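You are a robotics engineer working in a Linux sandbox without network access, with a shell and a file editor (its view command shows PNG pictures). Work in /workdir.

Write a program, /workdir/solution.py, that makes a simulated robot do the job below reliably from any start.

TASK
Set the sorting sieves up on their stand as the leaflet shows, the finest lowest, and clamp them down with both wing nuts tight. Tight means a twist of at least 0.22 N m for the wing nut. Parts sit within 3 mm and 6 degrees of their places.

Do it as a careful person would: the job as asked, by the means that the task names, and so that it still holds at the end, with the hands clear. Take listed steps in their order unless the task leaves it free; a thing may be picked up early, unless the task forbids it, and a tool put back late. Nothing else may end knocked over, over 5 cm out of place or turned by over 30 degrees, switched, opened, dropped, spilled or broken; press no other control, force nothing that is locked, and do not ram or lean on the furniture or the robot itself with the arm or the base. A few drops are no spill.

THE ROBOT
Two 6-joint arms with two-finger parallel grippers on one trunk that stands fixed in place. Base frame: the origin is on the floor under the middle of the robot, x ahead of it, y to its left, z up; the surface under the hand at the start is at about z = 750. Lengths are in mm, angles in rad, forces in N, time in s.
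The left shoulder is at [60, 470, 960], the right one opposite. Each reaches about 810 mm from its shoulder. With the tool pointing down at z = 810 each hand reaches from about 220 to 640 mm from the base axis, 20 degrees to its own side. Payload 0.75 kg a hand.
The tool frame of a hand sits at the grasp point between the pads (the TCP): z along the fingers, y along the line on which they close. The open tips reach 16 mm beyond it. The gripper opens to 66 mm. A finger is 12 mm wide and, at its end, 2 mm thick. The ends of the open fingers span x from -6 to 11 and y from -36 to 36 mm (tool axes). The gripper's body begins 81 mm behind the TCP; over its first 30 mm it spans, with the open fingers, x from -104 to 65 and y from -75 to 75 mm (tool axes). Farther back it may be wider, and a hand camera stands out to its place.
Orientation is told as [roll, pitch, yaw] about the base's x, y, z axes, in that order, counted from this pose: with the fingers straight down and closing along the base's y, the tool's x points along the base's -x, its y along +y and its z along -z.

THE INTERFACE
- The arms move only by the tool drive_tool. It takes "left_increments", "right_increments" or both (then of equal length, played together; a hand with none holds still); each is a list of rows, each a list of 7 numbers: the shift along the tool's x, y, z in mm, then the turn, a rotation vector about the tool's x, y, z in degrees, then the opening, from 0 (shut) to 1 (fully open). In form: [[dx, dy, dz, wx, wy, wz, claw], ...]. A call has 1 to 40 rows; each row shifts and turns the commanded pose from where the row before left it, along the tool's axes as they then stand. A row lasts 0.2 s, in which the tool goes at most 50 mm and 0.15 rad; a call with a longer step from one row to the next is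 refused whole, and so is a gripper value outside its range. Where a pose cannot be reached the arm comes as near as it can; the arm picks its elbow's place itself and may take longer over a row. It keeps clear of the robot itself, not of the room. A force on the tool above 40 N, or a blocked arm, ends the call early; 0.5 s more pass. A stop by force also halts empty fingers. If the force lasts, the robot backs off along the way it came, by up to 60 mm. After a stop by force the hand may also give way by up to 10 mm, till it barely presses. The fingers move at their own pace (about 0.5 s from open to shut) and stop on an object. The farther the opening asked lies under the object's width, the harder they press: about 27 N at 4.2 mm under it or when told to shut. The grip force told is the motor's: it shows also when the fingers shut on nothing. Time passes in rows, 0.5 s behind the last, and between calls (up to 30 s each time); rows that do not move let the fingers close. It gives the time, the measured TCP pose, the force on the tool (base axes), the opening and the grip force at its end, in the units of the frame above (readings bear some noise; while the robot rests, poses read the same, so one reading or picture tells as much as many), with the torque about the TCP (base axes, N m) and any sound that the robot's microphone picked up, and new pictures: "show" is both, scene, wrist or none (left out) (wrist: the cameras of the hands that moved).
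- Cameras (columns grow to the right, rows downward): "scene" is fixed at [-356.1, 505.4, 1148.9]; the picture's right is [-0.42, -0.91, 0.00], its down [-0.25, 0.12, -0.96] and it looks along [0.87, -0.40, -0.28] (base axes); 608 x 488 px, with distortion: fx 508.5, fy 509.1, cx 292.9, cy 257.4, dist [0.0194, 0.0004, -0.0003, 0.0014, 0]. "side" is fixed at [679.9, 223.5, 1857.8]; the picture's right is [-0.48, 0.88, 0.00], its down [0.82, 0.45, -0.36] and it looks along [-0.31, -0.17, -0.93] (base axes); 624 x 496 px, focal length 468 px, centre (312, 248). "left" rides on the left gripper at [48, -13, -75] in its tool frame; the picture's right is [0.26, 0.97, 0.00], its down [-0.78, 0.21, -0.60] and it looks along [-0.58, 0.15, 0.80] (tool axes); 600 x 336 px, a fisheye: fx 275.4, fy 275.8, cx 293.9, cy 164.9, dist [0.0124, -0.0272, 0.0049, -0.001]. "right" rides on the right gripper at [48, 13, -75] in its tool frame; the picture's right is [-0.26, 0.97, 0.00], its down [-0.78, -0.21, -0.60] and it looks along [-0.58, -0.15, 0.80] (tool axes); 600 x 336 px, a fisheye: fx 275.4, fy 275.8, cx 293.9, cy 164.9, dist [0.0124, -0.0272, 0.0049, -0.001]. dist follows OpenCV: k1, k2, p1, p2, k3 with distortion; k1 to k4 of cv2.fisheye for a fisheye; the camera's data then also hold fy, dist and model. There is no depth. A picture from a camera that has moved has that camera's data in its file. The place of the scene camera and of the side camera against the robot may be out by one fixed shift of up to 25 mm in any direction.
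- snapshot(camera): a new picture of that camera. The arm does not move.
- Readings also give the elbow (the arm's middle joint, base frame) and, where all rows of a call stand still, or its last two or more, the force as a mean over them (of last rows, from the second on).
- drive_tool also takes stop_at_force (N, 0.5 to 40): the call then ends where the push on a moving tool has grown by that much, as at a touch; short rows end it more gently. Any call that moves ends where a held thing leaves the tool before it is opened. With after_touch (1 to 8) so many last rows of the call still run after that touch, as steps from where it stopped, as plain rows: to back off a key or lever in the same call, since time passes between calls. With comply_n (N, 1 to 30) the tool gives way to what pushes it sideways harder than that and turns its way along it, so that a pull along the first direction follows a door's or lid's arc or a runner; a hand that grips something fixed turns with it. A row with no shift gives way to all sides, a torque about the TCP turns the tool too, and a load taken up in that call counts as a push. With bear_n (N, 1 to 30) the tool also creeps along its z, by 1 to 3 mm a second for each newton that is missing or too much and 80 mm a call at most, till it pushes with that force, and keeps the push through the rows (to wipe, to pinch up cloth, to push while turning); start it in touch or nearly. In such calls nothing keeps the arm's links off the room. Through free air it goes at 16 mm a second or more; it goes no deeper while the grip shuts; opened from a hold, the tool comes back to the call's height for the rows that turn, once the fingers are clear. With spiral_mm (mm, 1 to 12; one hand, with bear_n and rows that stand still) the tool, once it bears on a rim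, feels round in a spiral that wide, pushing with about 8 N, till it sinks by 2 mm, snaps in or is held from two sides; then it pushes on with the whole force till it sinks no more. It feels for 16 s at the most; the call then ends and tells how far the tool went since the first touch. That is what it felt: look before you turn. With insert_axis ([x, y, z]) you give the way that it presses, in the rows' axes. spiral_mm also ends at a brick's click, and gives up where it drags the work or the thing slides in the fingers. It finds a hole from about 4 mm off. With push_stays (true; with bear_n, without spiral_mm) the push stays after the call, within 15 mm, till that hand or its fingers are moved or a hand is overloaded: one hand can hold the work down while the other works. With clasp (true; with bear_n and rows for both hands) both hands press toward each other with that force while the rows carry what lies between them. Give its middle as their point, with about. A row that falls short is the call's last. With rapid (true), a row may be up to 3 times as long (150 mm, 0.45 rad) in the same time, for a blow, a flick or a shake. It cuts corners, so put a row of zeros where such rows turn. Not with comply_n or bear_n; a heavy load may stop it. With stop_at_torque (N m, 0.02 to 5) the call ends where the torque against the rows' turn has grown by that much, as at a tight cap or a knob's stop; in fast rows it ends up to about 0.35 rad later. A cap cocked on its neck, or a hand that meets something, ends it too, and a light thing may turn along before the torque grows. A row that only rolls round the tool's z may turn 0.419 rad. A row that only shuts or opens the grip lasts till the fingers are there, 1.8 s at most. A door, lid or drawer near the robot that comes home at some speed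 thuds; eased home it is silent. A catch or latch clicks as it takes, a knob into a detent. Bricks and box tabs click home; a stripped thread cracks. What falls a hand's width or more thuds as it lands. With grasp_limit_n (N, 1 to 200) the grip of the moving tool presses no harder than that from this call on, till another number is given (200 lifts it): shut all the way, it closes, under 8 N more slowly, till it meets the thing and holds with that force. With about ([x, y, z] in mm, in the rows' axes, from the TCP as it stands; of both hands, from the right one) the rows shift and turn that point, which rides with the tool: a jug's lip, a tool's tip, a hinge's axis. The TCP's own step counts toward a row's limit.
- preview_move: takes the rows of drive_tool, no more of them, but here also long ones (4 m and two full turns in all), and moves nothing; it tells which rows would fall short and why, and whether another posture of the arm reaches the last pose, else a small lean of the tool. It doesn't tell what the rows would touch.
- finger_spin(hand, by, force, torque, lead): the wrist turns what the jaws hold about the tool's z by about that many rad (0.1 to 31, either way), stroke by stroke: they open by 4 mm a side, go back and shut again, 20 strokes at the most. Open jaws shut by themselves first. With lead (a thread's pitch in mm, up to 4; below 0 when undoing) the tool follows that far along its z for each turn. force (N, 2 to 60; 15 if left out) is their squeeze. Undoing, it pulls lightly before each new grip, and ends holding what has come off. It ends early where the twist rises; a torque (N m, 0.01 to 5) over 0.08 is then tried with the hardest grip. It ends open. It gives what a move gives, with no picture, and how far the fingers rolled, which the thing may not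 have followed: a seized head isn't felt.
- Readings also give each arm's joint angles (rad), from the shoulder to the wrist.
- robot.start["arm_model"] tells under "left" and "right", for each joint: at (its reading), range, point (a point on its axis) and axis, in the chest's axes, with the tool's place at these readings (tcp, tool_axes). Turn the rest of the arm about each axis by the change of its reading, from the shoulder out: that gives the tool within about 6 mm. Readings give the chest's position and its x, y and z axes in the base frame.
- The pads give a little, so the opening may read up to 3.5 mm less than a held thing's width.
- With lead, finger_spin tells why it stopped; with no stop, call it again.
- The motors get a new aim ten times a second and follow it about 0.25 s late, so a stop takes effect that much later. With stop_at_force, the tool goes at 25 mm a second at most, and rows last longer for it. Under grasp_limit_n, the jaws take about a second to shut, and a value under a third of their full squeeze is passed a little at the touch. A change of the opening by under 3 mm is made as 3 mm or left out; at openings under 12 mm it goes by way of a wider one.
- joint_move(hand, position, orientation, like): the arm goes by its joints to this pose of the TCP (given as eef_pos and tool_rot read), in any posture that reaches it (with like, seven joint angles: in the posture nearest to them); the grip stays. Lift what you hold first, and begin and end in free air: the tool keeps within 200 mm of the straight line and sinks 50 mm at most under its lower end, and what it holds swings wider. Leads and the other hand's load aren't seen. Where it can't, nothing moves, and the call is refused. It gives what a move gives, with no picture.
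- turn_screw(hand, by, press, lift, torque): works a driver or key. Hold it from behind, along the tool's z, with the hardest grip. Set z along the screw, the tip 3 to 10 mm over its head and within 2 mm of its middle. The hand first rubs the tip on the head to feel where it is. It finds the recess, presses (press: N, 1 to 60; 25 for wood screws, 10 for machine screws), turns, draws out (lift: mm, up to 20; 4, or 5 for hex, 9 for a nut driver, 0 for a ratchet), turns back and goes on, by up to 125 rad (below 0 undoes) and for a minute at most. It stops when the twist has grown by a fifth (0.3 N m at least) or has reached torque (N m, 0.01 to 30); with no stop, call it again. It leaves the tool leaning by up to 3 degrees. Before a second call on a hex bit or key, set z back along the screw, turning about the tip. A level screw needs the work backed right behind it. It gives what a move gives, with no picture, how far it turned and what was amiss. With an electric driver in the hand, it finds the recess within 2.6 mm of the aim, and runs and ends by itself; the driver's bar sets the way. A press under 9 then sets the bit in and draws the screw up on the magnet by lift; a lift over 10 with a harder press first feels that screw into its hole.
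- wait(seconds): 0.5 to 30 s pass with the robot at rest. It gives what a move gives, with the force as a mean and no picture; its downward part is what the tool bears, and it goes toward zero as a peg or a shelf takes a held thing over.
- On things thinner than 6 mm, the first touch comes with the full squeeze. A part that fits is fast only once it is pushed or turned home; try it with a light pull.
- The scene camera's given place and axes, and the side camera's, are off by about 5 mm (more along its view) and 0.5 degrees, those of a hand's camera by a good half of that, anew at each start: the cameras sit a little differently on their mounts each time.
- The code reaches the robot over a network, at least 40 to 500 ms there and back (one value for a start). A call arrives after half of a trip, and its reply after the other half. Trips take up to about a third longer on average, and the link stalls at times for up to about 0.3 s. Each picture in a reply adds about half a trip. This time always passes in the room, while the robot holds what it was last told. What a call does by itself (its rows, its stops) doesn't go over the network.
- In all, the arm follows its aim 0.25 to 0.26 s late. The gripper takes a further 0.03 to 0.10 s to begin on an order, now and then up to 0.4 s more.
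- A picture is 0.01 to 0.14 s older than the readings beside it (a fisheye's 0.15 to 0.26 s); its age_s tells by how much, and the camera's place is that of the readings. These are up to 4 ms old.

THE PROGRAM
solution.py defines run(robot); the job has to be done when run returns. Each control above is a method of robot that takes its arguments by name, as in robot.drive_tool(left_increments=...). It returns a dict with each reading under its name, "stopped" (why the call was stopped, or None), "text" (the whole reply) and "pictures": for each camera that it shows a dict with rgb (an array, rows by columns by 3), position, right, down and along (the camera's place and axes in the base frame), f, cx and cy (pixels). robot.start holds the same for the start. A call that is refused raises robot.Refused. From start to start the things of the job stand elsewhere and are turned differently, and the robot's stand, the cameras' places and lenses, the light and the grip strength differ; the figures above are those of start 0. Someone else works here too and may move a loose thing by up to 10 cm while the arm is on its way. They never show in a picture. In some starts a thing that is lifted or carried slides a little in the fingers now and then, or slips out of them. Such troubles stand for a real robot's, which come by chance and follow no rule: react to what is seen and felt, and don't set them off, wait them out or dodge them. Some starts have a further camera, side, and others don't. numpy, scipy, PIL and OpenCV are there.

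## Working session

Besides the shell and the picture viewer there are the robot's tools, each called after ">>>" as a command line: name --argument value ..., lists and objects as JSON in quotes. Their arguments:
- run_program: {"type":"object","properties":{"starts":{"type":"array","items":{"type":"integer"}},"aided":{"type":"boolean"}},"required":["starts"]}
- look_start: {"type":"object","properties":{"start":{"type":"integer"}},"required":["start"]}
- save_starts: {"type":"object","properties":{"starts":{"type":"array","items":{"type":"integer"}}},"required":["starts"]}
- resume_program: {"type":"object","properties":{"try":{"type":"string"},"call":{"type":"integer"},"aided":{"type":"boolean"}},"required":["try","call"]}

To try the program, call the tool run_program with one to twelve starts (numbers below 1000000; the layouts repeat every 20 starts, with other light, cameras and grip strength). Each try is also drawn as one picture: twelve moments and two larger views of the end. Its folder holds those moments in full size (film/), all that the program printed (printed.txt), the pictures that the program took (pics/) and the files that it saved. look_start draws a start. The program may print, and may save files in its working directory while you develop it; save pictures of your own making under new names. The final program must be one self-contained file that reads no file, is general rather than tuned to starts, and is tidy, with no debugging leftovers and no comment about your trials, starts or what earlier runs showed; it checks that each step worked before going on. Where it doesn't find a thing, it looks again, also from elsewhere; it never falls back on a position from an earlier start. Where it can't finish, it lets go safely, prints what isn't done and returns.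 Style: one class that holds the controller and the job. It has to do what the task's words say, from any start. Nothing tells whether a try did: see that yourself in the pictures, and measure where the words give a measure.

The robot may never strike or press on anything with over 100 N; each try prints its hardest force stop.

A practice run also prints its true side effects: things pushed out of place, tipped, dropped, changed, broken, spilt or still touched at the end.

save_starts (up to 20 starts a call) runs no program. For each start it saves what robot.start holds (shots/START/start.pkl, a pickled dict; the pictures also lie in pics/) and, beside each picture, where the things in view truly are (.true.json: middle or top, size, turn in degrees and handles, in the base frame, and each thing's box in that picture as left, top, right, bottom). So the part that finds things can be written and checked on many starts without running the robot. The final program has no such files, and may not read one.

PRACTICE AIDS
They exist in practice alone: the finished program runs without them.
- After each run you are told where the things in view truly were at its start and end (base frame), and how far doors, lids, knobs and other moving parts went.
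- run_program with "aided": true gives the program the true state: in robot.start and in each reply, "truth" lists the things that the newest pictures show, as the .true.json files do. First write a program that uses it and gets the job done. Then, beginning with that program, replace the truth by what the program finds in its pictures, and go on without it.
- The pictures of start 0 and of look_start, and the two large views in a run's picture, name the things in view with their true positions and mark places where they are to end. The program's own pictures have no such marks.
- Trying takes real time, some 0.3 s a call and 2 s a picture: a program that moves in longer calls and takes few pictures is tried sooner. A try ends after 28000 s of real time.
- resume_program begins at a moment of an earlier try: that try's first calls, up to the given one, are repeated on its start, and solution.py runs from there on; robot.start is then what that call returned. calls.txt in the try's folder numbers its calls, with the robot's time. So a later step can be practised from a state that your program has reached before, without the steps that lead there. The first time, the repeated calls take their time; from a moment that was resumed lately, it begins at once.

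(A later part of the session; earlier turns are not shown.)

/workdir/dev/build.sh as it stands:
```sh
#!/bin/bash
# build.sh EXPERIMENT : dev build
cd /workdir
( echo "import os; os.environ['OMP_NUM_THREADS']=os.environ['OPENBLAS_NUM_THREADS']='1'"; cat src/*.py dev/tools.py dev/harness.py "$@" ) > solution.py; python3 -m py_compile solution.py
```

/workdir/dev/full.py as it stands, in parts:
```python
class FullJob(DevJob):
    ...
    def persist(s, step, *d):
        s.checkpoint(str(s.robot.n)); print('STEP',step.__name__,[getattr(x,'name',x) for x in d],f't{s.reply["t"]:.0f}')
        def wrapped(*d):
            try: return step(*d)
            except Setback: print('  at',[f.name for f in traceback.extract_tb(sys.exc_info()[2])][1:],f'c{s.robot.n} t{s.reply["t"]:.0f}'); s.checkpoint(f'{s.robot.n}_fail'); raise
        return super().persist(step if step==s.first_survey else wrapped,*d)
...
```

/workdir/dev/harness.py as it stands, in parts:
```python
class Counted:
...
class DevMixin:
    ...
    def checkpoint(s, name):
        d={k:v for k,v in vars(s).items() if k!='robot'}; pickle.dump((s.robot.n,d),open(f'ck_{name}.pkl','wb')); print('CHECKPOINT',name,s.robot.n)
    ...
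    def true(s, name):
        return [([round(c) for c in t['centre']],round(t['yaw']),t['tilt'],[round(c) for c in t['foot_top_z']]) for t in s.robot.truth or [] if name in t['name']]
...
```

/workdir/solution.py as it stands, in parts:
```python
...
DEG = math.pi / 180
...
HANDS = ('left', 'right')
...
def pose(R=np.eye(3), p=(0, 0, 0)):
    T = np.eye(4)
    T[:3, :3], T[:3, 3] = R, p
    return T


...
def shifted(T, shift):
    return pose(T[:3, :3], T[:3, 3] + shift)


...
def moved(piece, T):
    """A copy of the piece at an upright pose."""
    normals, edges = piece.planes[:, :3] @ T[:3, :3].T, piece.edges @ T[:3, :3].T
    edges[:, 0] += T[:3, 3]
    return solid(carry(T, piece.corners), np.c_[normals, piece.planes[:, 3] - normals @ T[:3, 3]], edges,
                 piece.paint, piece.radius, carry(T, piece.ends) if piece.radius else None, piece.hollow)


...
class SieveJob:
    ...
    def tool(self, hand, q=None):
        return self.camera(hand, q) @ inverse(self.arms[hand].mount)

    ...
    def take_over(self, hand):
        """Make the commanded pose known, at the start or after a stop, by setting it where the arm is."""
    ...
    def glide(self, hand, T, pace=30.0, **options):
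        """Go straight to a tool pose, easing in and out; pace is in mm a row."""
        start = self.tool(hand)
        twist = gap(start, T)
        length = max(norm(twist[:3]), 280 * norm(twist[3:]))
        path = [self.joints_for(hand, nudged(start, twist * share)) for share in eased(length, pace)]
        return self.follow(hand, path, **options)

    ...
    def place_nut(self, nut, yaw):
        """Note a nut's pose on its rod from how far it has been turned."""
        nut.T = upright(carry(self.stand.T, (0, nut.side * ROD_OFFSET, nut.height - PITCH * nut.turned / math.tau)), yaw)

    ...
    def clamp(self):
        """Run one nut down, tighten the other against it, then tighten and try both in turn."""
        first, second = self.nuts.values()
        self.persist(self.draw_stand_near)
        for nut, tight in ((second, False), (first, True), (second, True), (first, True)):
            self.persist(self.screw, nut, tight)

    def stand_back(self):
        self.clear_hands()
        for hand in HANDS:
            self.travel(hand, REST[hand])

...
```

>>> run_program --starts '[212,213,214,215,216,217,218,219,221,224,226,228]'

```text
start 212: the program ran to its end; ended at 1678 s after 755 calls; force stops 0; side effects: none; picture: runs/038_start212/film.png
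truly, at the start (base frame, mm): catch pan middle [480.0, -275.0, 776.0], turned -90.0 degrees; fine sieve middle [321.0, 144.0, 776.0], turned -63.0 degrees; medium sieve middle [463.0, -169.0, 776.0], turned -137.0 degrees; coarse sieve middle [508.0, 152.0, 776.0], turned -154.0 degrees; sieve lid middle [319.0, 309.0, 773.0], turned 169.0 degrees; clamp yoke middle [360.0, -20.0, 764.0], turned -90.0 degrees; wing nut middle [295.0, -286.0, 757.0], turned 11.0 degrees; wing nut middle [371.0, -205.0, 766.0], turned 119.0 degrees; sieve board middle [425.0, -20.0, 754.0], turned -90.0 degrees; sieve stand middle [475.0, -20.0, 838.0], turned -90.0 degrees; cord lock barrel middle [595.0, 61.0, 758.0], turned 119.0 degrees; cord lock barrel middle [602.0, 87.0, 758.0], turned -33.0 degrees; sieve leaflet middle [565.0, -490.0, 883.0], turned -165.0 degrees; cord lock barrel middle [608.0, 45.0, 758.0], turned 121.0 degrees; cord lock barrel middle [606.0, 147.0, 758.0], turned 106.0 degrees; cord lock barrel middle [616.0, 69.0, 758.0], turned 16.0 degrees
truly, at the end (base frame, mm): catch pan middle [474.0, -20.0, 789.0], turned -47.0 degrees; fine sieve middle [474.0, -20.0, 817.0], turned 60.0 degrees; medium sieve middle [474.0, -20.0, 845.0], turned -141.0 degrees; coarse sieve middle [474.0, -21.0, 873.0], turned -127.0 degrees; sieve lid middle [474.0, -20.0, 899.0], turned -58.0 degrees; clamp yoke middle [474.0, -20.0, 899.0], turned -90.0 degrees; wing nut middle [474.0, 39.0, 913.0], turned -130.0 degrees; wing nut middle [473.0, -77.0, 913.0], turned 58.0 degrees; cord lock barrel middle [536.0, 352.0, 758.0], turned -149.0 degrees; sieve leaflet middle [565.0, -490.0, 883.0], turned -165.0 degrees; cord lock plunger middle [573.0, 335.0, 754.0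], turned -53.0 degrees; cord lock barrel middle [576.0, 351.0, 758.0], turned 106.0 degrees; cord lock plunger middle [578.0, 311.0, 754.0], turned -29.0 degrees; cord lock barrel middle [583.0, 281.0, 758.0], turned 144.0 degrees; cord lock plunger middle [585.0, 301.0, 754.0], turned -143.0 degrees; cord lock barrel middle [593.0, 332.0, 758.0], turned -18.0 degrees
Setback: the wing nut has not stayed where it was put.
Done: the sieves are stacked, and the wing nuts hold 0.44 N m after 6.2 turns and 0.40 N m after 6.2 turns.

start 213: the program ran to its end; ended at 1340 s after 724 calls; force stops 0; side effects: none; picture: runs/038_start213/film.png
truly, at the start (base frame, mm): catch pan middle [430.0, -375.0, 776.0], turned -90.0 degrees; fine sieve middle [300.0, 34.0, 776.0], turned 176.0 degrees; medium sieve middle [325.0, -270.0, 776.0], turned -40.0 degrees; coarse sieve middle [430.0, 135.0, 776.0], turned -15.0 degrees; sieve lid middle [315.0, 205.0, 773.0], turned -175.0 degrees; clamp yoke middle [310.0, -120.0, 764.0], turned -90.0 degrees; wing nut middle [435.0, -260.0, 768.0], turned -90.0 degrees; wing nut middle [280.0, -399.0, 766.0], turned 74.0 degrees; sieve board middle [375.0, -120.0, 754.0], turned -90.0 degrees; sieve stand middle [425.0, -120.0, 838.0], turned -90.0 degrees; sieve leaflet middle [515.0, -590.0, 883.0], turned -165.0 degrees; cord lock plunger middle [533.0, 21.0, 754.0], turned 10.0 degrees; cord lock barrel middle [545.0, -39.0, 758.0], turned 119.0 degrees; cord lock barrel middle [552.0, -13.0, 758.0], turned -33.0 degrees; cord lock barrel middle [558.0, -55.0, 758.0], turned 121.0 degrees; cord lock barrel middle [556.0, 47.0, 758.0], turned 106.0 degrees
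truly, at the end (base frame, mm): catch pan middle [425.0, -118.0, 789.0], turned -131.0 degrees; fine sieve middle [425.0, -118.0, 817.0], turned 102.0 degrees; medium sieve middle [425.0, -119.0, 845.0], turned 158.0 degrees; coarse sieve middle [425.0, -120.0, 873.0], turned 46.0 degrees; sieve lid middle [425.0, -119.0, 899.0], turned 20.0 degrees; clamp yoke middle [425.0, -118.0, 899.0], turned 90.0 degrees; wing nut middle [424.0, -177.0, 913.0], turned -68.0 degrees; wing nut middle [425.0, -61.0, 913.0], turned -12.0 degrees; cord lock barrel middle [486.0, 252.0, 758.0], turned -149.0 degrees; sieve board middle [375.0, -119.0, 754.0], turned -90.0 degrees; sieve stand middle [424.0, -119.0, 838.0], turned -90.0 degrees; cord lock barrel middle [526.0, 251.0, 758.0], turned 106.0 degrees; cord lock plunger middle [523.0, 235.0, 754.0], turned -53.0 degrees; cord lock plunger middle [528.0, 211.0, 754.0], turned -29.0 degrees; cord lock barrel middle [543.0, 232.0, 758.0], turned -18.0 degrees; spring dish middle [579.0, 344.0, 769.0], turned -90.0 degrees
Done: the sieves are stacked, and the wing nuts hold 0.50 N m after 6.2 turns and 0.36 N m after 6.0 turns.

start 214: the program ran to its end; ended at 2328 s after 1133 calls; force stops 0; side effects: none; picture: runs/038_start214/film.png
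truly, at the start (base frame, mm): catch pan middle [553.0, -173.0, 776.0], turned -95.0 degrees; fine sieve middle [440.0, 160.0, 776.0], turned -90.0 degrees; medium sieve middle [442.0, -144.0, 776.0], turned 176.0 degrees; coarse sieve middle [602.0, 283.0, 776.0], turned 20.0 degrees; sieve lid middle [457.0, 384.0, 770.0], turned -55.0 degrees; clamp yoke middle [442.0, 35.0, 764.0], turned -123.0 degrees; wing nut middle [586.0, 157.0, 766.0], turned 96.0 degrees; wing nut middle [400.0, -224.0, 758.0], turned -60.0 degrees; sieve board middle [525.0, 30.0, 754.0], turned -90.0 degrees; sieve stand middle [575.0, 30.0, 838.0], turned -90.0 degrees
truly, at the end (base frame, mm): catch pan middle [556.0, 32.0, 789.0], turned -37.0 degrees; fine sieve middle [557.0, 32.0, 817.0], turned 5.0 degrees; medium sieve middle [557.0, 32.0, 845.0], turned -124.0 degrees; coarse sieve middle [558.0, 32.0, 873.0], turned 47.0 degrees; sieve lid middle [557.0, 31.0, 899.0], turned -158.0 degrees; clamp yoke middle [556.0, 32.0, 899.0], turned -90.0 degrees; wing nut middle [555.0, 90.0, 913.0], turned -33.0 degrees; wing nut middle [556.0, -26.0, 913.0], turned 165.0 degrees; sieve leaflet middle [665.0, -440.0, 883.0], turned -165.0 degrees; cord lock barrel middle [636.0, 402.0, 758.0], turned -149.0 degrees; tall cupboard left door middle [258.0, -751.0, 956.0], turned to 0.0 degrees (shut 0.0, open 100.0); cord lock barrel middle [676.0, 401.0, 758.0], turned 106.0 degrees; cord lock barrel middle [683.0, 331.0, 758.0], turned 144.0 degrees; sieve board middle [531.0, 29.0, 754.0], turned -90.0 degrees; sieve stand middle [555.0, 32.0, 838.0], turned -90.0 degrees
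truly, parts that move: tall cupboard left door turns from 0 (shut) to 100 (open) degrees: 0 at the start, 0 to 0 on the way, 0 at the end
Setback: the right hand has no hold of the wing nut.
Setback: the right hand has no hold of the wing nut.
Setback: the right hand has no hold of the wing nut.
Setback: the wing nut has not stayed where it was put.
Setback: the wing nut does not go into its place.
Done: the sieves are stacked, and the wing nuts hold 0.39 N m after 6.3 turns and 0.35 N m after 6.0 turns.

start 215: the program ran to its end; ended at 1552 s after 832 calls; force stops 0; side effects: none; picture: runs/038_start215/film.png
truly, at the start (base frame, mm): catch pan middle [480.0, -275.0, 776.0], turned -90.0 degrees; fine sieve middle [366.0, 136.0, 776.0], turned 113.0 degrees; medium sieve middle [303.0, -260.0, 775.0], turned -62.0 degrees; coarse sieve middle [520.0, 179.0, 776.0], turned -145.0 degrees; sieve lid middle [318.0, 326.0, 770.0], turned -78.0 degrees; clamp yoke middle [338.0, -67.0, 764.0], turned -92.0 degrees; wing nut middle [452.0, -138.0, 766.0], turned -10.0 degrees; wing nut middle [389.0, -269.0, 766.0], turned -7.0 degrees; sieve board middle [425.0, -20.0, 754.0], turned -90.0 degrees; sieve stand middle [475.0, -20.0, 838.0], turned -90.0 degrees; cord lock barrel middle [595.0, 61.0, 758.0], turned 119.0 degrees; cord lock barrel middle [602.0, 87.0, 758.0], turned -33.0 degrees; cord lock barrel middle [608.0, 45.0, 758.0], turned 121.0 degrees
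truly, at the end (base frame, mm): catch pan middle [480.0, -21.0, 789.0], turned -43.0 degrees; fine sieve middle [480.0, -21.0, 817.0], turned -134.0 degrees; medium sieve middle [479.0, -21.0, 845.0], turned 47.0 degrees; coarse sieve middle [479.0, -22.0, 872.0], turned -111.0 degrees; sieve lid middle [479.0, -21.0, 898.0], turned 57.0 degrees; clamp yoke middle [480.0, -20.0, 899.0], turned -86.0 degrees; wing nut middle [482.0, -78.0, 914.0], turned 13.0 degrees; wing nut middle [476.0, 38.0, 912.0], turned -42.0 degrees; cord lock barrel middle [536.0, 352.0, 758.0], turned -149.0 degrees; sieve leaflet middle [565.0, -490.0, 883.0], turned -165.0 degrees; cord lock plunger middle [573.0, 335.0, 754.0], turned -53.0 degrees; cord lock barrel middle [576.0, 351.0, 758.0], turned 106.0 degrees; cord lock plunger middle [578.0, 311.0, 754.0], turned -29.0 degrees; cord lock barrel middle [583.0, 281.0, 758.0], turned 144.0 degrees; cord lock plunger middle [585.0, 301.0, 754.0], turned -143.0 degrees; cord lock barrel middle [593.0, 332.0, 758.0], turned -18.0 degrees
Setback: the right arm was stopped: stopped in row 36 (right hand): the held thing left the tool; the commanded pose is now the measured one.
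Setback: the wing nut is not to be seen on its rod.
Done: the sieves are stacked, and the wing nuts hold 0.53 N m after 5.9 turns and 0.74 N m after 7.0 turns.

start 216: the program ran to its end; ended at 1521 s after 822 calls; force stops 0; side effects: none; picture: runs/038_start216/film.png
truly, at the start (base frame, mm): catch pan middle [580.0, -375.0, 776.0], turned -90.0 degrees; fine sieve middle [532.0, 32.0, 776.0], turned 4.0 degrees; medium sieve middle [536.0, -274.0, 776.0], turned 71.0 degrees; coarse sieve middle [434.0, 8.0, 776.0], turned 8.0 degrees; sieve lid middle [414.0, 179.0, 774.0], turned -22.0 degrees; clamp yoke middle [428.0, -144.0, 764.0], turned -88.0 degrees; wing nut middle [390.0, -422.0, 759.0], turned 106.0 degrees; wing nut middle [425.0, -300.0, 766.0], turned -129.0 degrees; sieve board middle [525.0, -120.0, 754.0], turned -90.0 degrees; sieve stand middle [575.0, -120.0, 838.0], turned -90.0 degrees; cord lock plunger middle [683.0, 21.0, 754.0], turned 10.0 degrees; cord lock plunger middle [684.0, 42.0, 754.0], turned -132.0 degrees; cord lock plunger middle [686.0, -4.0, 754.0], turned 163.0 degrees; cord lock plunger middle [685.0, -54.0, 754.0], turned -74.0 degrees; cord lock plunger middle [694.0, 59.0, 754.0], turned 66.0 degrees; cord lock plunger middle [678.0, 133.0, 754.0], turned 30.0 degrees
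truly, at the end (base frame, mm): catch pan middle [551.0, -118.0, 789.0], turned -47.0 degrees; fine sieve middle [552.0, -119.0, 817.0], turned -40.0 degrees; medium sieve middle [552.0, -119.0, 845.0], turned 10.0 degrees; coarse sieve middle [553.0, -120.0, 873.0], turned -15.0 degrees; sieve lid middle [552.0, -119.0, 899.0], turned -22.0 degrees; clamp yoke middle [551.0, -119.0, 899.0], turned -89.0 degrees; wing nut middle [549.0, -60.0, 913.0], turned -22.0 degrees; wing nut middle [551.0, -176.0, 913.0], turned 53.0 degrees; sieve board middle [523.0, -118.0, 754.0], turned -90.0 degrees; sieve stand middle [550.0, -118.0, 838.0], turned -89.0 degrees; cord lock barrel middle [636.0, 252.0, 758.0], turned -149.0 degrees; cord lock barrel middle [676.0, 251.0, 758.0], turned 106.0 degrees; cord lock plunger middle [673.0, 235.0, 754.0], turned -53.0 degrees
truly, parts that move: tall cupboard left door turns from 0 (shut) to 100 (open) degrees: 0 at the start, 0 to 0 on the way, 0 at the end
Done: the sieves are stacked, and the wing nuts hold 0.75 N m after 6.2 turns and 0.37 N m after 6.0 turns.

start 217: the program ran to its end; ended at 1633 s after 841 calls; force stops 0; side effects: none; picture: runs/038_start217/film.png
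truly, at the start (base frame, mm): catch pan middle [480.0, -325.0, 776.0], turned -90.0 degrees; fine sieve middle [449.0, 80.0, 776.0], turned 84.0 degrees; medium sieve middle [386.0, -255.0, 776.0], turned -4.0 degrees; coarse sieve middle [500.0, 187.0, 776.0], turned 168.0 degrees; sieve lid middle [346.0, 223.0, 774.0], turned 25.0 degrees; clamp yoke middle [360.0, -70.0, 764.0], turned -90.0 degrees; wing nut middle [498.0, -196.0, 766.0], turned -68.0 degrees; wing nut middle [332.0, -351.0, 766.0], turned 155.0 degrees; sieve board middle [425.0, -70.0, 754.0], turned -90.0 degrees; sieve stand middle [475.0, -70.0, 838.0], turned -90.0 degrees; sieve leaflet middle [565.0, -540.0, 883.0], turned -165.0 degrees; cord lock plunger middle [577.0, 12.0, 754.0], turned -98.0 degrees; cord lock plunger middle [585.0, 25.0, 754.0], turned -100.0 degrees; cord lock plunger middle [585.0, -4.0, 754.0], turned -74.0 degrees; cord lock barrel middle [595.0, 11.0, 758.0], turned 119.0 degrees; cord lock barrel middle [602.0, 37.0, 758.0], turned -33.0 degrees
truly, at the end (base frame, mm): catch pan middle [460.0, -70.0, 789.0], turned -156.0 degrees; fine sieve middle [461.0, -70.0, 817.0], turned 43.0 degrees; medium sieve middle [461.0, -71.0, 845.0], turned 157.0 degrees; coarse sieve middle [461.0, -72.0, 873.0], turned -170.0 degrees; sieve lid middle [461.0, -72.0, 899.0], turned 142.0 degrees; clamp yoke middle [461.0, -71.0, 899.0], turned -93.0 degrees; wing nut middle [457.0, -128.0, 913.0], turned 116.0 degrees; wing nut middle [463.0, -13.0, 913.0], turned -49.0 degrees; cord lock barrel middle [536.0, 302.0, 758.0], turned -149.0 degrees; cord lock barrel middle [576.0, 301.0, 758.0], turned 106.0 degrees; sieve leaflet middle [565.0, -540.0, 883.0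], turned -165.0 degrees; cord lock plunger middle [573.0, 285.0, 754.0], turned -53.0 degrees; cord lock plunger middle [578.0, 261.0, 754.0], turned -29.0 degrees; cord lock barrel middle [593.0, 282.0, 758.0], turned -18.0 degrees; cord lock plunger middle [585.0, 251.0, 754.0], turned -143.0 degrees; cord lock barrel middle [583.0, 231.0, 758.0], turned 144.0 degrees
Done: the sieves are stacked, and the wing nuts hold 0.58 N m after 6.2 turns and 0.41 N m after 6.0 turns.

start 218: the program ran to its end; ended at 1420 s after 786 calls; force stops 0; side effects: none; picture: runs/038_start218/film.png
truly, at the start (base frame, mm): catch pan middle [480.0, -275.0, 776.0], turned -90.0 degrees; fine sieve middle [375.0, 125.0, 776.0], turned -65.0 degrees; medium sieve middle [319.0, -198.0, 776.0], turned -12.0 degrees; coarse sieve middle [501.0, 186.0, 776.0], turned -40.0 degrees; sieve lid middle [349.0, 249.0, 774.0], turned -157.0 degrees; clamp yoke middle [339.0, -9.0, 764.0], turned -49.0 degrees; wing nut middle [480.0, -191.0, 766.0], turned 82.0 degrees; wing nut middle [399.0, -284.0, 766.0], turned -129.0 degrees; sieve board middle [425.0, -20.0, 754.0], turned -90.0 degrees; sieve stand middle [475.0, -20.0, 838.0], turned -90.0 degrees; cord lock plunger middle [577.0, 62.0, 754.0], turned -98.0 degrees; cord lock plunger middle [583.0, 120.0, 754.0], turned 10.0 degrees; cord lock plunger middle [585.0, 75.0, 754.0], turned -100.0 degrees; cord lock plunger middle [586.0, 96.0, 754.0], turned 163.0 degrees; cord lock plunger middle [585.0, 46.0, 754.0], turned -74.0 degrees; cord lock barrel middle [595.0, 61.0, 758.0], turned 119.0 degrees
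truly, at the end (base frame, mm): catch pan middle [474.0, -19.0, 789.0], turned -151.0 degrees; fine sieve middle [475.0, -18.0, 817.0], turned 47.0 degrees; medium sieve middle [475.0, -19.0, 845.0], turned -174.0 degrees; coarse sieve middle [474.0, -19.0, 873.0], turned -14.0 degrees; sieve lid middle [475.0, -19.0, 899.0], turned -53.0 degrees; clamp yoke middle [474.0, -19.0, 899.0], turned 90.0 degrees; wing nut middle [474.0, -77.0, 913.0], turned 105.0 degrees; wing nut middle [474.0, 39.0, 913.0], turned -74.0 degrees; cord lock barrel middle [536.0, 352.0, 758.0], turned -149.0 degrees; sieve leaflet middle [561.0, -488.0, 883.0], turned -166.0 degrees; cord lock plunger middle [573.0, 335.0, 754.0], turned -53.0 degrees; cord lock barrel middle [576.0, 351.0, 758.0], turned 106.0 degrees; cord lock plunger middle [578.0, 311.0, 754.0], turned -29.0 degrees; cord lock barrel middle [583.0, 281.0, 758.0], turned 144.0 degrees; cord lock plunger middle [585.0, 301.0, 754.0], turned -143.0 degrees; cord lock barrel middle [593.0, 332.0, 758.0], turned -18.0 degrees
Done: the sieves are stacked, and the wing nuts hold 0.38 N m after 6.2 turns and 0.36 N m after 6.1 turns.

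start 219: the program ran to its end; ended at 1576 s after 848 calls; force stops 0; side effects: none; picture: runs/038_start219/film.png
truly, at the start (base frame, mm): catch pan middle [480.0, -275.0, 776.0], turned -90.0 degrees; fine sieve middle [375.0, 125.0, 776.0], turned -65.0 degrees; medium sieve middle [335.0, -161.0, 776.0], turned 87.0 degrees; coarse sieve middle [480.0, 235.0, 776.0], turned -15.0 degrees; sieve lid middle [329.0, 253.0, 774.0], turned 100.0 degrees; clamp yoke middle [360.0, -20.0, 764.0], turned -90.0 degrees; wing nut middle [485.0, -160.0, 768.0], turned -90.0 degrees; wing nut middle [393.0, -245.0, 766.0], turned 58.0 degrees; sieve board middle [425.0, -20.0, 754.0], turned -90.0 degrees; sieve stand middle [475.0, -20.0, 838.0], turned -90.0 degrees; cord lock plunger middle [583.0, 120.0, 754.0], turned 10.0 degrees; cord lock plunger middle [586.0, 96.0, 754.0], turned 163.0 degrees; cord lock plunger middle [584.0, 142.0, 754.0], turned -132.0 degrees; cord lock plunger middle [597.0, 125.0, 754.0], turned -162.0 degrees; cord lock barrel middle [595.0, 61.0, 758.0], turned 119.0 degrees; cord lock barrel middle [602.0, 87.0, 758.0], turned -33.0 degrees
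truly, at the end (base frame, mm): catch pan middle [475.0, -20.0, 789.0], turned -47.0 degrees; fine sieve middle [475.0, -21.0, 817.0], turned 56.0 degrees; medium sieve middle [474.0, -21.0, 845.0], turned -80.0 degrees; coarse sieve middle [474.0, -20.0, 873.0], turned 59.0 degrees; sieve lid middle [473.0, -20.0, 898.0], turned -154.0 degrees; clamp yoke middle [474.0, -18.0, 899.0], turned -90.0 degrees; wing nut middle [474.0, -77.0, 914.0], turned -171.0 degrees; wing nut middle [475.0, 39.0, 912.0], turned -19.0 degrees; cord lock barrel middle [536.0, 352.0, 758.0], turned -149.0 degrees; sieve leaflet middle [565.0, -490.0, 883.0], turned -165.0 degrees; cord lock plunger middle [573.0, 335.0, 754.0], turned -53.0 degrees; cord lock barrel middle [576.0, 351.0, 758.0], turned 106.0 degrees; cord lock plunger middle [578.0, 311.0, 754.0], turned -29.0 degrees; cord lock barrel middle [583.0, 281.0, 758.0], turned 144.0 degrees; cord lock plunger middle [585.0, 301.0, 754.0], turned -143.0 degrees; cord lock barrel middle [593.0, 332.0, 758.0], turned -18.0 degrees
Setback: the coarse sieve is no longer where it was.
Setback: the sieve lid does not sit in its place.
Done: the sieves are stacked, and the wing nuts hold 0.41 N m after 5.5 turns and 0.85 N m after 6.9 turns.

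start 221: the program ran to its end; ended at 1687 s after 878 calls; force stops 0; side effects: none; picture: runs/038_start221/film.png
truly, at the start (base frame, mm): catch pan middle [580.0, -175.0, 776.0], turned -90.0 degrees; fine sieve middle [450.0, 280.0, 776.0], turned -71.0 degrees; medium sieve middle [524.0, -58.0, 776.0], turned -3.0 degrees; coarse sieve middle [608.0, 324.0, 776.0], turned 85.0 degrees; sieve lid middle [458.0, 407.0, 773.0], turned -145.0 degrees; clamp yoke middle [464.0, 124.0, 764.0], turned -72.0 degrees; wing nut middle [454.0, -89.0, 766.0], turned 120.0 degrees; wing nut middle [422.0, -148.0, 766.0], turned -145.0 degrees; sieve board middle [525.0, 80.0, 754.0], turned -90.0 degrees; sieve stand middle [575.0, 80.0, 838.0], turned -90.0 degrees
truly, at the end (base frame, mm): catch pan middle [559.0, 82.0, 789.0], turned -66.0 degrees; fine sieve middle [560.0, 82.0, 817.0], turned -134.0 degrees; medium sieve middle [560.0, 82.0, 845.0], turned 39.0 degrees; coarse sieve middle [560.0, 82.0, 873.0], turned 98.0 degrees; sieve lid middle [559.0, 82.0, 899.0], turned 81.0 degrees; clamp yoke middle [558.0, 83.0, 899.0], turned -92.0 degrees; wing nut middle [560.0, 140.0, 913.0], turned -54.0 degrees; wing nut middle [556.0, 24.0, 913.0], turned 116.0 degrees; tall cupboard left door middle [258.0, -701.0, 956.0], turned to 0.0 degrees (shut 0.0, open 100.0); sieve leaflet middle [665.0, -390.0, 883.0], turned -165.0 degrees; sieve board middle [525.0, 79.0, 754.0], turned -90.0 degrees; sieve stand middle [558.0, 82.0, 838.0], turned -92.0 degrees; cord lock barrel middle [636.0, 452.0, 758.0], turned -149.0 degrees; cord lock barrel middle [683.0, 381.0, 758.0], turned 144.0 degrees; cord lock barrel middle [676.0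, 451.0, 758.0], turned 106.0 degrees
truly, parts that move: tall cupboard left door turns from 0 (shut) to 100 (open) degrees: 0 at the start, 0 to 0 on the way, 0 at the end
Setback: the medium sieve is no longer where it was.
Setback: the wing nut has not stayed where it was put.
Done: the sieves are stacked, and the wing nuts hold 0.49 N m after 6.2 turns and 0.36 N m after 6.0 turns.

start 224: the program ran to its end; ended at 2042 s after 930 calls; force stops 0; side effects: none; picture: runs/038_start224/film.png
truly, at the start (base frame, mm): catch pan middle [580.0, -225.0, 776.0], turned -90.0 degrees; fine sieve middle [447.0, 160.0, 776.0], turned -83.0 degrees; medium sieve middle [425.0, -114.0, 776.0], turned 18.0 degrees; coarse sieve middle [580.0, 285.0, 776.0], turned -15.0 degrees; sieve lid middle [469.0, 314.0, 774.0], turned 28.0 degrees; clamp yoke middle [460.0, 30.0, 764.0], turned -90.0 degrees; wing nut middle [639.0, 202.0, 766.0], turned 57.0 degrees; wing nut middle [498.0, -92.0, 766.0], turned -98.0 degrees; sieve board middle [525.0, 30.0, 754.0], turned -90.0 degrees; sieve stand middle [575.0, 30.0, 838.0], turned -90.0 degrees; cord lock plunger middle [683.0, 171.0, 754.0], turned 10.0 degrees; cord lock plunger middle [684.0, 192.0, 754.0], turned -132.0 degrees; cord lock plunger middle [686.0, 146.0, 754.0], turned 163.0 degrees; cord lock plunger middle [677.0, 112.0, 754.0], turned -98.0 degrees; cord lock plunger middle [694.0, 209.0, 754.0], turned 66.0 degrees; cord lock plunger middle [692.0, 225.0, 754.0], turned -69.0 degrees
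truly, at the end (base frame, mm): catch pan middle [555.0, 31.0, 789.0], turned -46.0 degrees; fine sieve middle [555.0, 30.0, 817.0], turned 10.0 degrees; medium sieve middle [556.0, 31.0, 845.0], turned 82.0 degrees; coarse sieve middle [556.0, 31.0, 873.0], turned 19.0 degrees; sieve lid middle [556.0, 31.0, 899.0], turned 123.0 degrees; clamp yoke middle [556.0, 32.0, 899.0], turned -88.0 degrees; wing nut middle [553.0, 89.0, 913.0], turned -6.0 degrees; wing nut middle [557.0, -27.0, 913.0], turned 46.0 degrees; sieve leaflet middle [665.0, -440.0, 883.0], turned -165.0 degrees; cord lock barrel middle [636.0, 402.0, 758.0], turned -149.0 degrees; tall cupboard left door middle [258.0, -751.0, 956.0], turned to 0.0 degrees (shut 0.0, open 100.0); cord lock plunger middle [673.0, 385.0, 754.0], turned -53.0 degrees; cord lock plunger middle [678.0, 361.0, 754.0], turned -29.0 degrees; cord lock barrel middle [676.0, 401.0, 758.0], turned 106.0 degrees; cord lock barrel middle [683.0, 331.0, 758.0], turned 144.0 degrees; cord lock plunger middle [678.0, 283.0, 754.0], turned 30.0 degrees
truly, parts that move: tall cupboard left door turns from 0 (shut) to 100 (open) degrees: 0 at the start, 0 to 0 on the way, 0 at the end
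Done: the sieves are stacked, and the wing nuts hold 0.85 N m after 6.3 turns and 0.41 N m after 6.2 turns.

start 226: the program ran to its end; ended at 1848 s after 872 calls; force stops 0; side effects: none; picture: runs/038_start226/film.png
truly, at the start (base frame, mm): catch pan middle [530.0, -325.0, 776.0], turned -90.0 degrees; fine sieve middle [425.0, 75.0, 776.0], turned -65.0 degrees; medium sieve middle [377.0, -214.0, 776.0], turned -139.0 degrees; coarse sieve middle [549.0, 153.0, 776.0], turned 87.0 degrees; sieve lid middle [459.0, 350.0, 765.0], turned 12.0 degrees; clamp yoke middle [410.0, -70.0, 764.0], turned -90.0 degrees; wing nut middle [455.0, -318.0, 766.0], turned 104.0 degrees; wing nut middle [380.0, -323.0, 766.0], turned -114.0 degrees; sieve board middle [475.0, -70.0, 754.0], turned -90.0 degrees; sieve stand middle [525.0, -70.0, 838.0], turned -90.0 degrees; sieve leaflet middle [600.0, -547.0, 883.0], turned -165.0 degrees; cord lock plunger middle [627.0, 12.0, 754.0], turned -98.0 degrees; cord lock plunger middle [633.0, 71.0, 754.0], turned 10.0 degrees; cord lock plunger middle [635.0, 25.0, 754.0], turned -100.0 degrees; cord lock plunger middle [636.0, 46.0, 754.0], turned 163.0 degrees; cord lock plunger middle [634.0, 92.0, 754.0], turned -132.0 degrees
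truly, at the end (base frame, mm): catch pan middle [506.0, -76.0, 789.0], turned -66.0 degrees; fine sieve middle [507.0, -75.0, 817.0], turned -111.0 degrees; medium sieve middle [508.0, -76.0, 845.0], turned -40.0 degrees; coarse sieve middle [508.0, -76.0, 873.0], turned 126.0 degrees; sieve lid middle [507.0, -76.0, 899.0], turned -108.0 degrees; clamp yoke middle [507.0, -76.0, 899.0], turned -93.0 degrees; wing nut middle [509.0, -18.0, 913.0], turned 125.0 degrees; wing nut middle [503.0, -134.0, 913.0], turned -119.0 degrees; cord lock barrel middle [586.0, 302.0, 758.0], turned -149.0 degrees; sieve leaflet middle [600.0, -547.0, 883.0], turned -165.0 degrees; sieve stand middle [506.0, -76.0, 838.0], turned -93.0 degrees; sieve board middle [486.0, -69.0, 754.0], turned -90.0 degrees; cord lock barrel middle [626.0, 301.0, 758.0], turned 106.0 degrees; cord lock barrel middle [643.0, 282.0, 758.0], turned -18.0 degrees; cord lock barrel middle [633.0, 231.0, 758.0], turned 144.0 degrees; cord lock barrel middle [663.0, 269.0, 758.0], turned -20.0 degrees
Setback: the wing nut has not stayed where it was put.
Done: the sieves are stacked, and the wing nuts hold 0.42 N m after 6.2 turns and 0.38 N m after 6.0 turns.

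start 228: the program ran to its end; ended at 1890 s after 847 calls; force stops 0; side effects: none; picture: runs/038_start228/film.png
truly, at the start (base frame, mm): catch pan middle [580.0, -275.0, 776.0], turned -90.0 degrees; fine sieve middle [475.0, 125.0, 776.0], turned -65.0 degrees; medium sieve middle [475.0, -170.0, 776.0], turned -40.0 degrees; coarse sieve middle [590.0, 228.0, 776.0], turned 5.0 degrees; sieve lid middle [474.0, 267.0, 774.0], turned 85.0 degrees; clamp yoke middle [460.0, -20.0, 764.0], turned -90.0 degrees; wing nut middle [515.0, -280.0, 766.0], turned -81.0 degrees; wing nut middle [440.0, -300.0, 766.0], turned -81.0 degrees; sieve board middle [525.0, -20.0, 754.0], turned -90.0 degrees; sieve stand middle [575.0, -20.0, 838.0], turned -90.0 degrees; sieve leaflet middle [665.0, -490.0, 883.0], turned -165.0 degrees; cord lock barrel middle [695.0, 61.0, 758.0], turned 119.0 degrees; cord lock barrel middle [702.0, 87.0, 758.0], turned -33.0 degrees; cord lock barrel middle [706.0, 147.0, 758.0], turned 106.0 degrees
truly, at the end (base frame, mm): catch pan middle [560.0, -24.0, 789.0], turned -31.0 degrees; fine sieve middle [560.0, -24.0, 817.0], turned 27.0 degrees; medium sieve middle [561.0, -24.0, 845.0], turned -116.0 degrees; coarse sieve middle [561.0, -25.0, 873.0], turned 34.0 degrees; sieve lid middle [561.0, -24.0, 899.0], turned 144.0 degrees; clamp yoke middle [560.0, -24.0, 899.0], turned -92.0 degrees; wing nut middle [558.0, -81.0, 913.0], turned 50.0 degrees; wing nut middle [561.0, 35.0, 913.0], turned 134.0 degrees; cord lock barrel middle [636.0, 352.0, 758.0], turned -149.0 degrees; sieve leaflet middle [665.0, -490.0, 883.0], turned -165.0 degrees; cord lock barrel middle [676.0, 351.0, 758.0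], turned 106.0 degrees; cord lock barrel middle [683.0, 281.0, 758.0], turned 144.0 degrees; cord lock barrel middle [693.0, 332.0, 758.0], turned -18.0 degrees
Setback: the coarse sieve is no longer where it was.
Done: the sieves are stacked, and the wing nuts hold 0.45 N m after 6.2 turns and 0.37 N m after 6.0 turns.
```

```bash
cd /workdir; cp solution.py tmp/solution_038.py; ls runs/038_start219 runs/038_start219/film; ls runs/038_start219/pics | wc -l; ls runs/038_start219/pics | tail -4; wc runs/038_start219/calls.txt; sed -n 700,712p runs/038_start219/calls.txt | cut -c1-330
```

```text
runs/038_start219:
calls.txt
film
film.png
pics
printed.txt
solution.py

runs/038_start219/film:
00_0s.png
01_40s.png
02_110s.png
03_159s.png
04_236s.png
05_353s.png
06_558s.png
07_776s.png
08_958s.png
09_1117s.png
10_1378s.png
11_1576s.png
440
887_right.json
887_right.png
902_right.json
902_right.png
  848  3392 19246 runs/038_start219/calls.txt
700 1375.0 s drive_tool
701 1376.8 s drive_tool
702 1378.2 s drive_tool
703 1379.2 s drive_tool
704 1380.2 s drive_tool
705 1380.3 s snapshot
706 1382.4 s drive_tool
707 1383.4 s drive_tool
708 1385.0 s drive_tool
709 1385.8 s drive_tool
710 1386.8 s drive_tool
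711 1387.8 s drive_tool
712 1388.8 s drive_tool
```

View /workdir/runs/038_start219/film.png

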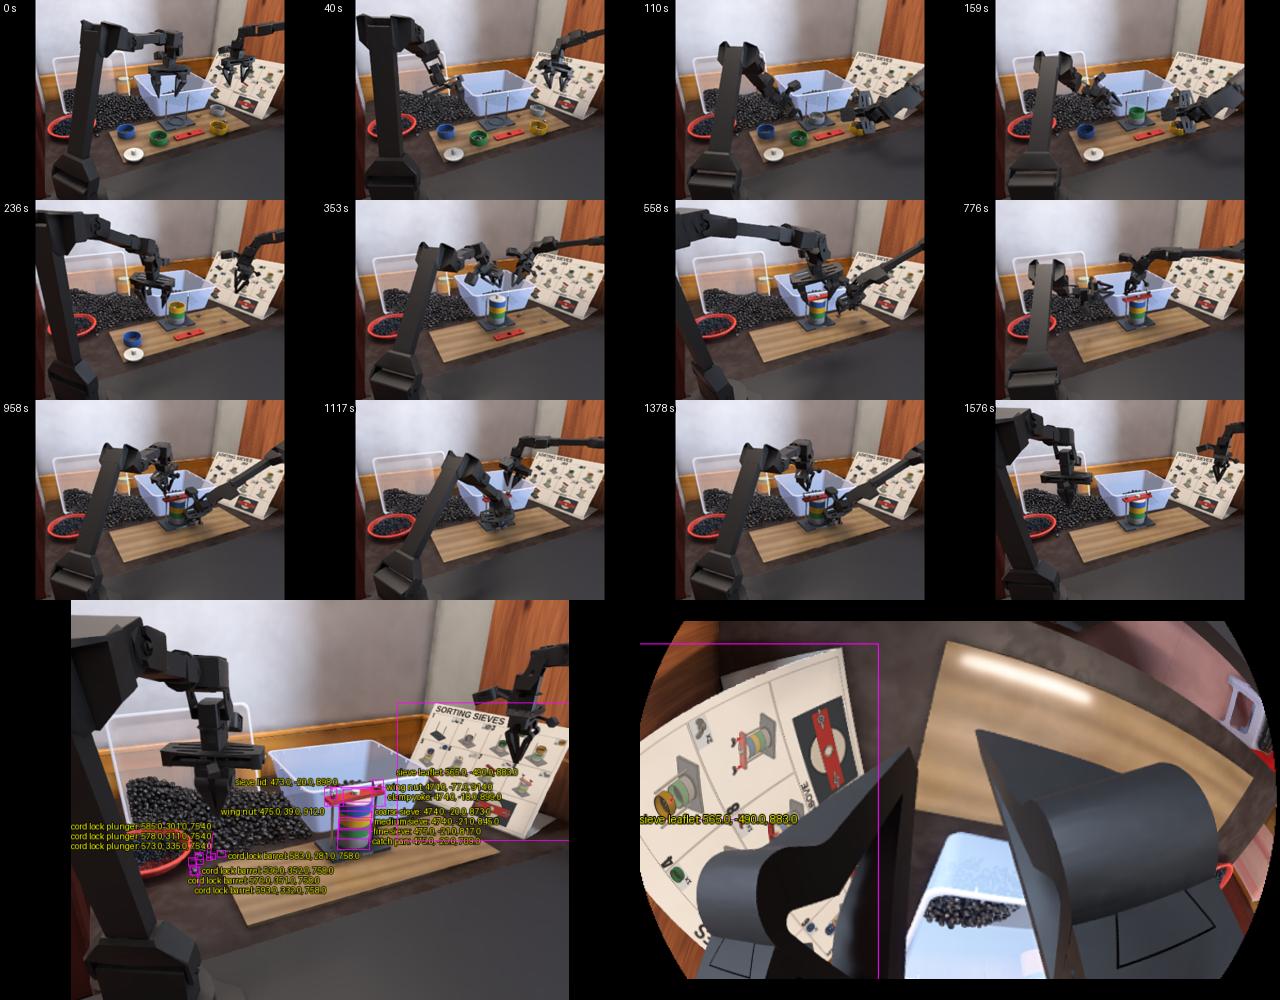

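```bash
cd /workdir; for s in 219 215 218; do python3 - $s <<'E'
import sys
L=[l.split() for l in open(f'/workdir/runs/038_start{sys.argv[1]}/calls.txt')]
out=[];n=0
for l in L:
    if l[3]=='drive_tool': n+=1
    else:
        out.append((int(l[0]),float(l[1]),n,l[3][0])); n=0
print(sys.argv[1],' '.join(f"{n}{'S' if k=='s' else 'J'}"+(f"[{c}]" if i%6==0 or k!='s' else '') for i,(c,t,n,k) in enumerate(out) if t>(790 if sys.argv[1]!='218' else 700)))
E
done
```

```text
219 2S 2S[421] 5S 7S 5S 7S 6S 7S[464] 6S 5S 5S 10S 5S 5S[506] 6S 8S 6S 5S 6S 4S[547] 2S 7S 6S 5S 5S 5S[583] 5S 7S 7S 8S 6S 5S[627] 6S 6S 5S 5S 5J[659] 0J[660] 3S 3J[668] 0J[669] 5S 12S 5S[694] 2S 7S 22S 17J[746] 0J[747] 7S[755] 13J[769] 0J[770] 6S 24S 5S 2S[811] 6S 2J[821] 0J[822] 5S 14S
215 5S 6S[426] 5S 6S 6S 5S 5S 6S[465] 6S 7S 6S 7S 6S 6S[509] 5S 5S 2S 6S 5S 6S[544] 8S 5S 5S 5S 6S 7S[586] 5S 5S 6S 5S 5S 7S[625] 2J[628] 0J[629] 4S 14S 5S 2S[658] 6S 23S 22S 20S 20S 5S[760] 2S 6S 5S 5S 0S 2S[786] 0S 2S 0S 2S 0S 2S[798] 0S 1S 2S 6S 15S
218 5S[383] 7S 6S 5S 5S 5S 6S[423] 7S 5S 5S 6S 5S 5S[462] 7S 6S 4S 5S 2S 6S[498] 5S 7S 5S 6S 5S 7S[539] 6S 5S 6S 7S 5S 5S[579] 6S 7S 5S 6S 13S 7J[629] 0J[630] 6S 11J[649] 0J[650] 5S 17S[674] 5S 2S 6S 5J[696] 0J[697] 5S[703] 30S 17S 4S 3S 7S 11S[781]
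```

```bash
cd /workdir; sed -n 404,424p runs/038_start219/calls.txt | awk '{printf "%s:%s:%s ",$1,$2,substr($4,1,1)}'; echo; sed -n 1,24p dev/harness.py | cut -c1-200; sed -n 44,60p dev/harness.py | cut -c1-260
```

```text
404:777.9:d 405:779.3:d 406:780.9:d 407:782.7:d 408:784.1:d 409:784.2:s 410:784.6:s 411:786.0:d 412:787.0:d 413:788.6:d 414:788.7:s 415:789.8:s 416:795.0:d 417:802.7:d 418:802.8:s 419:804.6:d 420:810.0:d 421:810.0:s 422:811.8:d 423:813.6:d 424:814.6:d 
class Counted:
    def __init__(s, robot, n=0):
        s._r=robot; s.n=n; s.start=robot.start; s.Refused=robot.Refused; s.truth=robot.start.get('truth'); s.last=robot.start
    def __getattr__(s, k):
        f=getattr(s._r,k)
        def g(**kw):
            s.n+=1; r=f(**kw); s.last=r
            if r.get('truth'): s.truth=r['truth']
            for l in r.get('text','').split('\n'):
                if any(w in l.lower() for w in ('thud','crack','click','sound','heard')): print('   SOUND c%d'%s.n,l[:120])
            return r
        return g
class DevMixin:
    nview=0
    def keep(s, view, tag=''):
        s.nview+=1; import os; os.makedirs('v',exist_ok=True)
        v=Record(**vars(view)); v.rgb=np.clip(view.rgb,0,255).astype(np.uint8)
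        pickle.dump(dict(view=v,things=s.things,arms={h:Record(**{k:x for k,x in vars(a).items() if k!='view'}) for h,a in s.arms.items()},truth=s.robot.truth,tools={h:s.tool(h) for h in HANDS},tag=ta
    def look(s, hand, *a, **k):
        T0=s.camera(hand); v=super().look(hand,*a,**k); s.keep(v,sys._getframe(1).f_code.co_name)
        print(f'   look#{s.nview} c{s.robot.n} t{s.reply["t"]:.0f} {hand} {sys._getframe(1).f_code.co_name} {v.fit.share:.2f}/{v.fit.count}',(gap(T0,v.T)*MM).round(1))
        return v
    def follow(s, hand, path, *a, **k):
        arm=s.arms[hand]; q0,aim0,t0=arm.q,joints_at(hand,arm.aim),s.reply['t']; r=super().follow(hand,path,*a,**k)
    def true(s, name):
        return [([round(c) for c in t['centre']],round(t['yaw']),t['tilt'],[round(c) for c in t['foot_top_z']]) for t in s.robot.truth or [] if name in t['name']]
    def tell(s, hand, tag=''):
        a=s.arms[hand]; print(tag,f't{s.reply["t"]:.0f}','tip',carry(s.tool(hand),FINGERTIP),'F',a.force.round(1),'M',a.moment,'w',a.opening,s.reply[hand+'_grasp_force'],'e',((a.q-joints_at(hand,a.aim))*1e3).round(),s.reply['stopped'] or '')
class DevJob(DevMixin, SieveJob): pass
```

```bash
cd /workdir; cat > dev/res.py <<'E'
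class Resumed(FullJob):
    def stack(s):
        print('  STACK',[(t['name'][:6],t['centre'],t['tilt'],t['foot_top_z']) for t in s.robot.truth if any(w in t['name'] for w in ('pan','fine','medium','coarse','lid','yoke','wing','stand'))])
    def see_wings(s,hand,nut):
        super().see_wings(hand,nut); s.stack()
    def work(s):
        s.stack()
        for hand in HANDS: s.take_over(hand)
        for hand in HANDS: s.glide(hand, shifted(s.tool(hand), 50*Z-40*X))
        for part in s.loose[:6]: s.stand.pieces=s.stand.pieces+[moved(piece,pose(p=part.height*Z)) for piece in part.pieces]
        nuts,s.loose=s.loose[6:],[]
        start=sorted(s.true('wing nut'),key=lambda t:t[0][1])
        s.persist(s.first_survey)
        for side,nut,t in zip((-1,1),nuts,start):
            nut.side,nut.turned,nut.pushed,nut.twist,nut.drags=side,0.,0.,0.,[0.1]
            s.place_nut(nut,t[1]*DEG); s.nuts[side]=nut; s.things.append(nut)
        s.clamp(); s.stand_back(); print('RESULT',[(n.side,n.twist,n.turned/math.tau) for n in nuts])
def run(robot):
    try: j=Resumed(Counted(robot,415)); j.work(); print('END',j.robot.n,j.reply['t'])
    except Exception: traceback.print_exc(file=sys.stdout); j.checkpoint('crash')
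    print(' '*3000)
E
bash dev/build.sh dev/full.py dev/res.py
```

```text
(no output)
```

>>> resume_program --try "038_start219" --call 415 --aided true

```text
start 219: the program ran to its end; ended at 1555 s after 393 calls; force stops 0; side effects: none; picture: runs/039_start219/film.png
truly, at the start (base frame, mm): catch pan middle [480.0, -275.0, 776.0], turned -90.0 degrees; fine sieve middle [375.0, 125.0, 776.0], turned -65.0 degrees; medium sieve middle [335.0, -161.0, 776.0], turned 87.0 degrees; coarse sieve middle [480.0, 235.0, 776.0], turned -15.0 degrees; sieve lid middle [329.0, 253.0, 774.0], turned 100.0 degrees; clamp yoke middle [360.0, -20.0, 764.0], turned -90.0 degrees; wing nut middle [485.0, -160.0, 768.0], turned -90.0 degrees; wing nut middle [393.0, -245.0, 766.0], turned 58.0 degrees; sieve board middle [425.0, -20.0, 754.0], turned -90.0 degrees; sieve stand middle [475.0, -20.0, 838.0], turned -90.0 degrees; cord lock plunger middle [583.0, 120.0, 754.0], turned 10.0 degrees; cord lock plunger middle [586.0, 96.0, 754.0], turned 163.0 degrees; cord lock plunger middle [584.0, 142.0, 754.0], turned -132.0 degrees; cord lock plunger middle [597.0, 125.0, 754.0], turned -162.0 degrees; cord lock barrel middle [595.0, 61.0, 758.0], turned 119.0 degrees; cord lock barrel middle [602.0, 87.0, 758.0], turned -33.0 degrees
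truly, at the end (base frame, mm): catch pan middle [474.0, -20.0, 789.0], turned -46.0 degrees; fine sieve middle [475.0, -20.0, 817.0], turned 55.0 degrees; medium sieve middle [475.0, -20.0, 845.0], turned -79.0 degrees; coarse sieve middle [475.0, -20.0, 873.0], turned 60.0 degrees; sieve lid middle [475.0, -19.0, 899.0], turned -154.0 degrees; clamp yoke middle [475.0, -18.0, 899.0], turned -90.0 degrees; wing nut middle [474.0, -77.0, 913.0], turned -53.0 degrees; wing nut middle [474.0, 39.0, 913.0], turned -67.0 degrees; cord lock barrel middle [536.0, 352.0, 758.0], turned -149.0 degrees; sieve leaflet middle [565.0, -490.0, 883.0], turned -165.0 degrees; cord lock plunger middle [573.0, 335.0, 754.0], turned -53.0 degrees; cord lock barrel middle [576.0, 351.0, 758.0], turned 106.0 degrees; cord lock plunger middle [578.0, 311.0, 754.0], turned -29.0 degrees; cord lock barrel middle [583.0, 281.0, 758.0], turned 144.0 degrees; cord lock plunger middle [585.0, 301.0, 754.0], turned -143.0 degrees; cord lock barrel middle [593.0, 332.0, 758.0], turned -18.0 degrees
```

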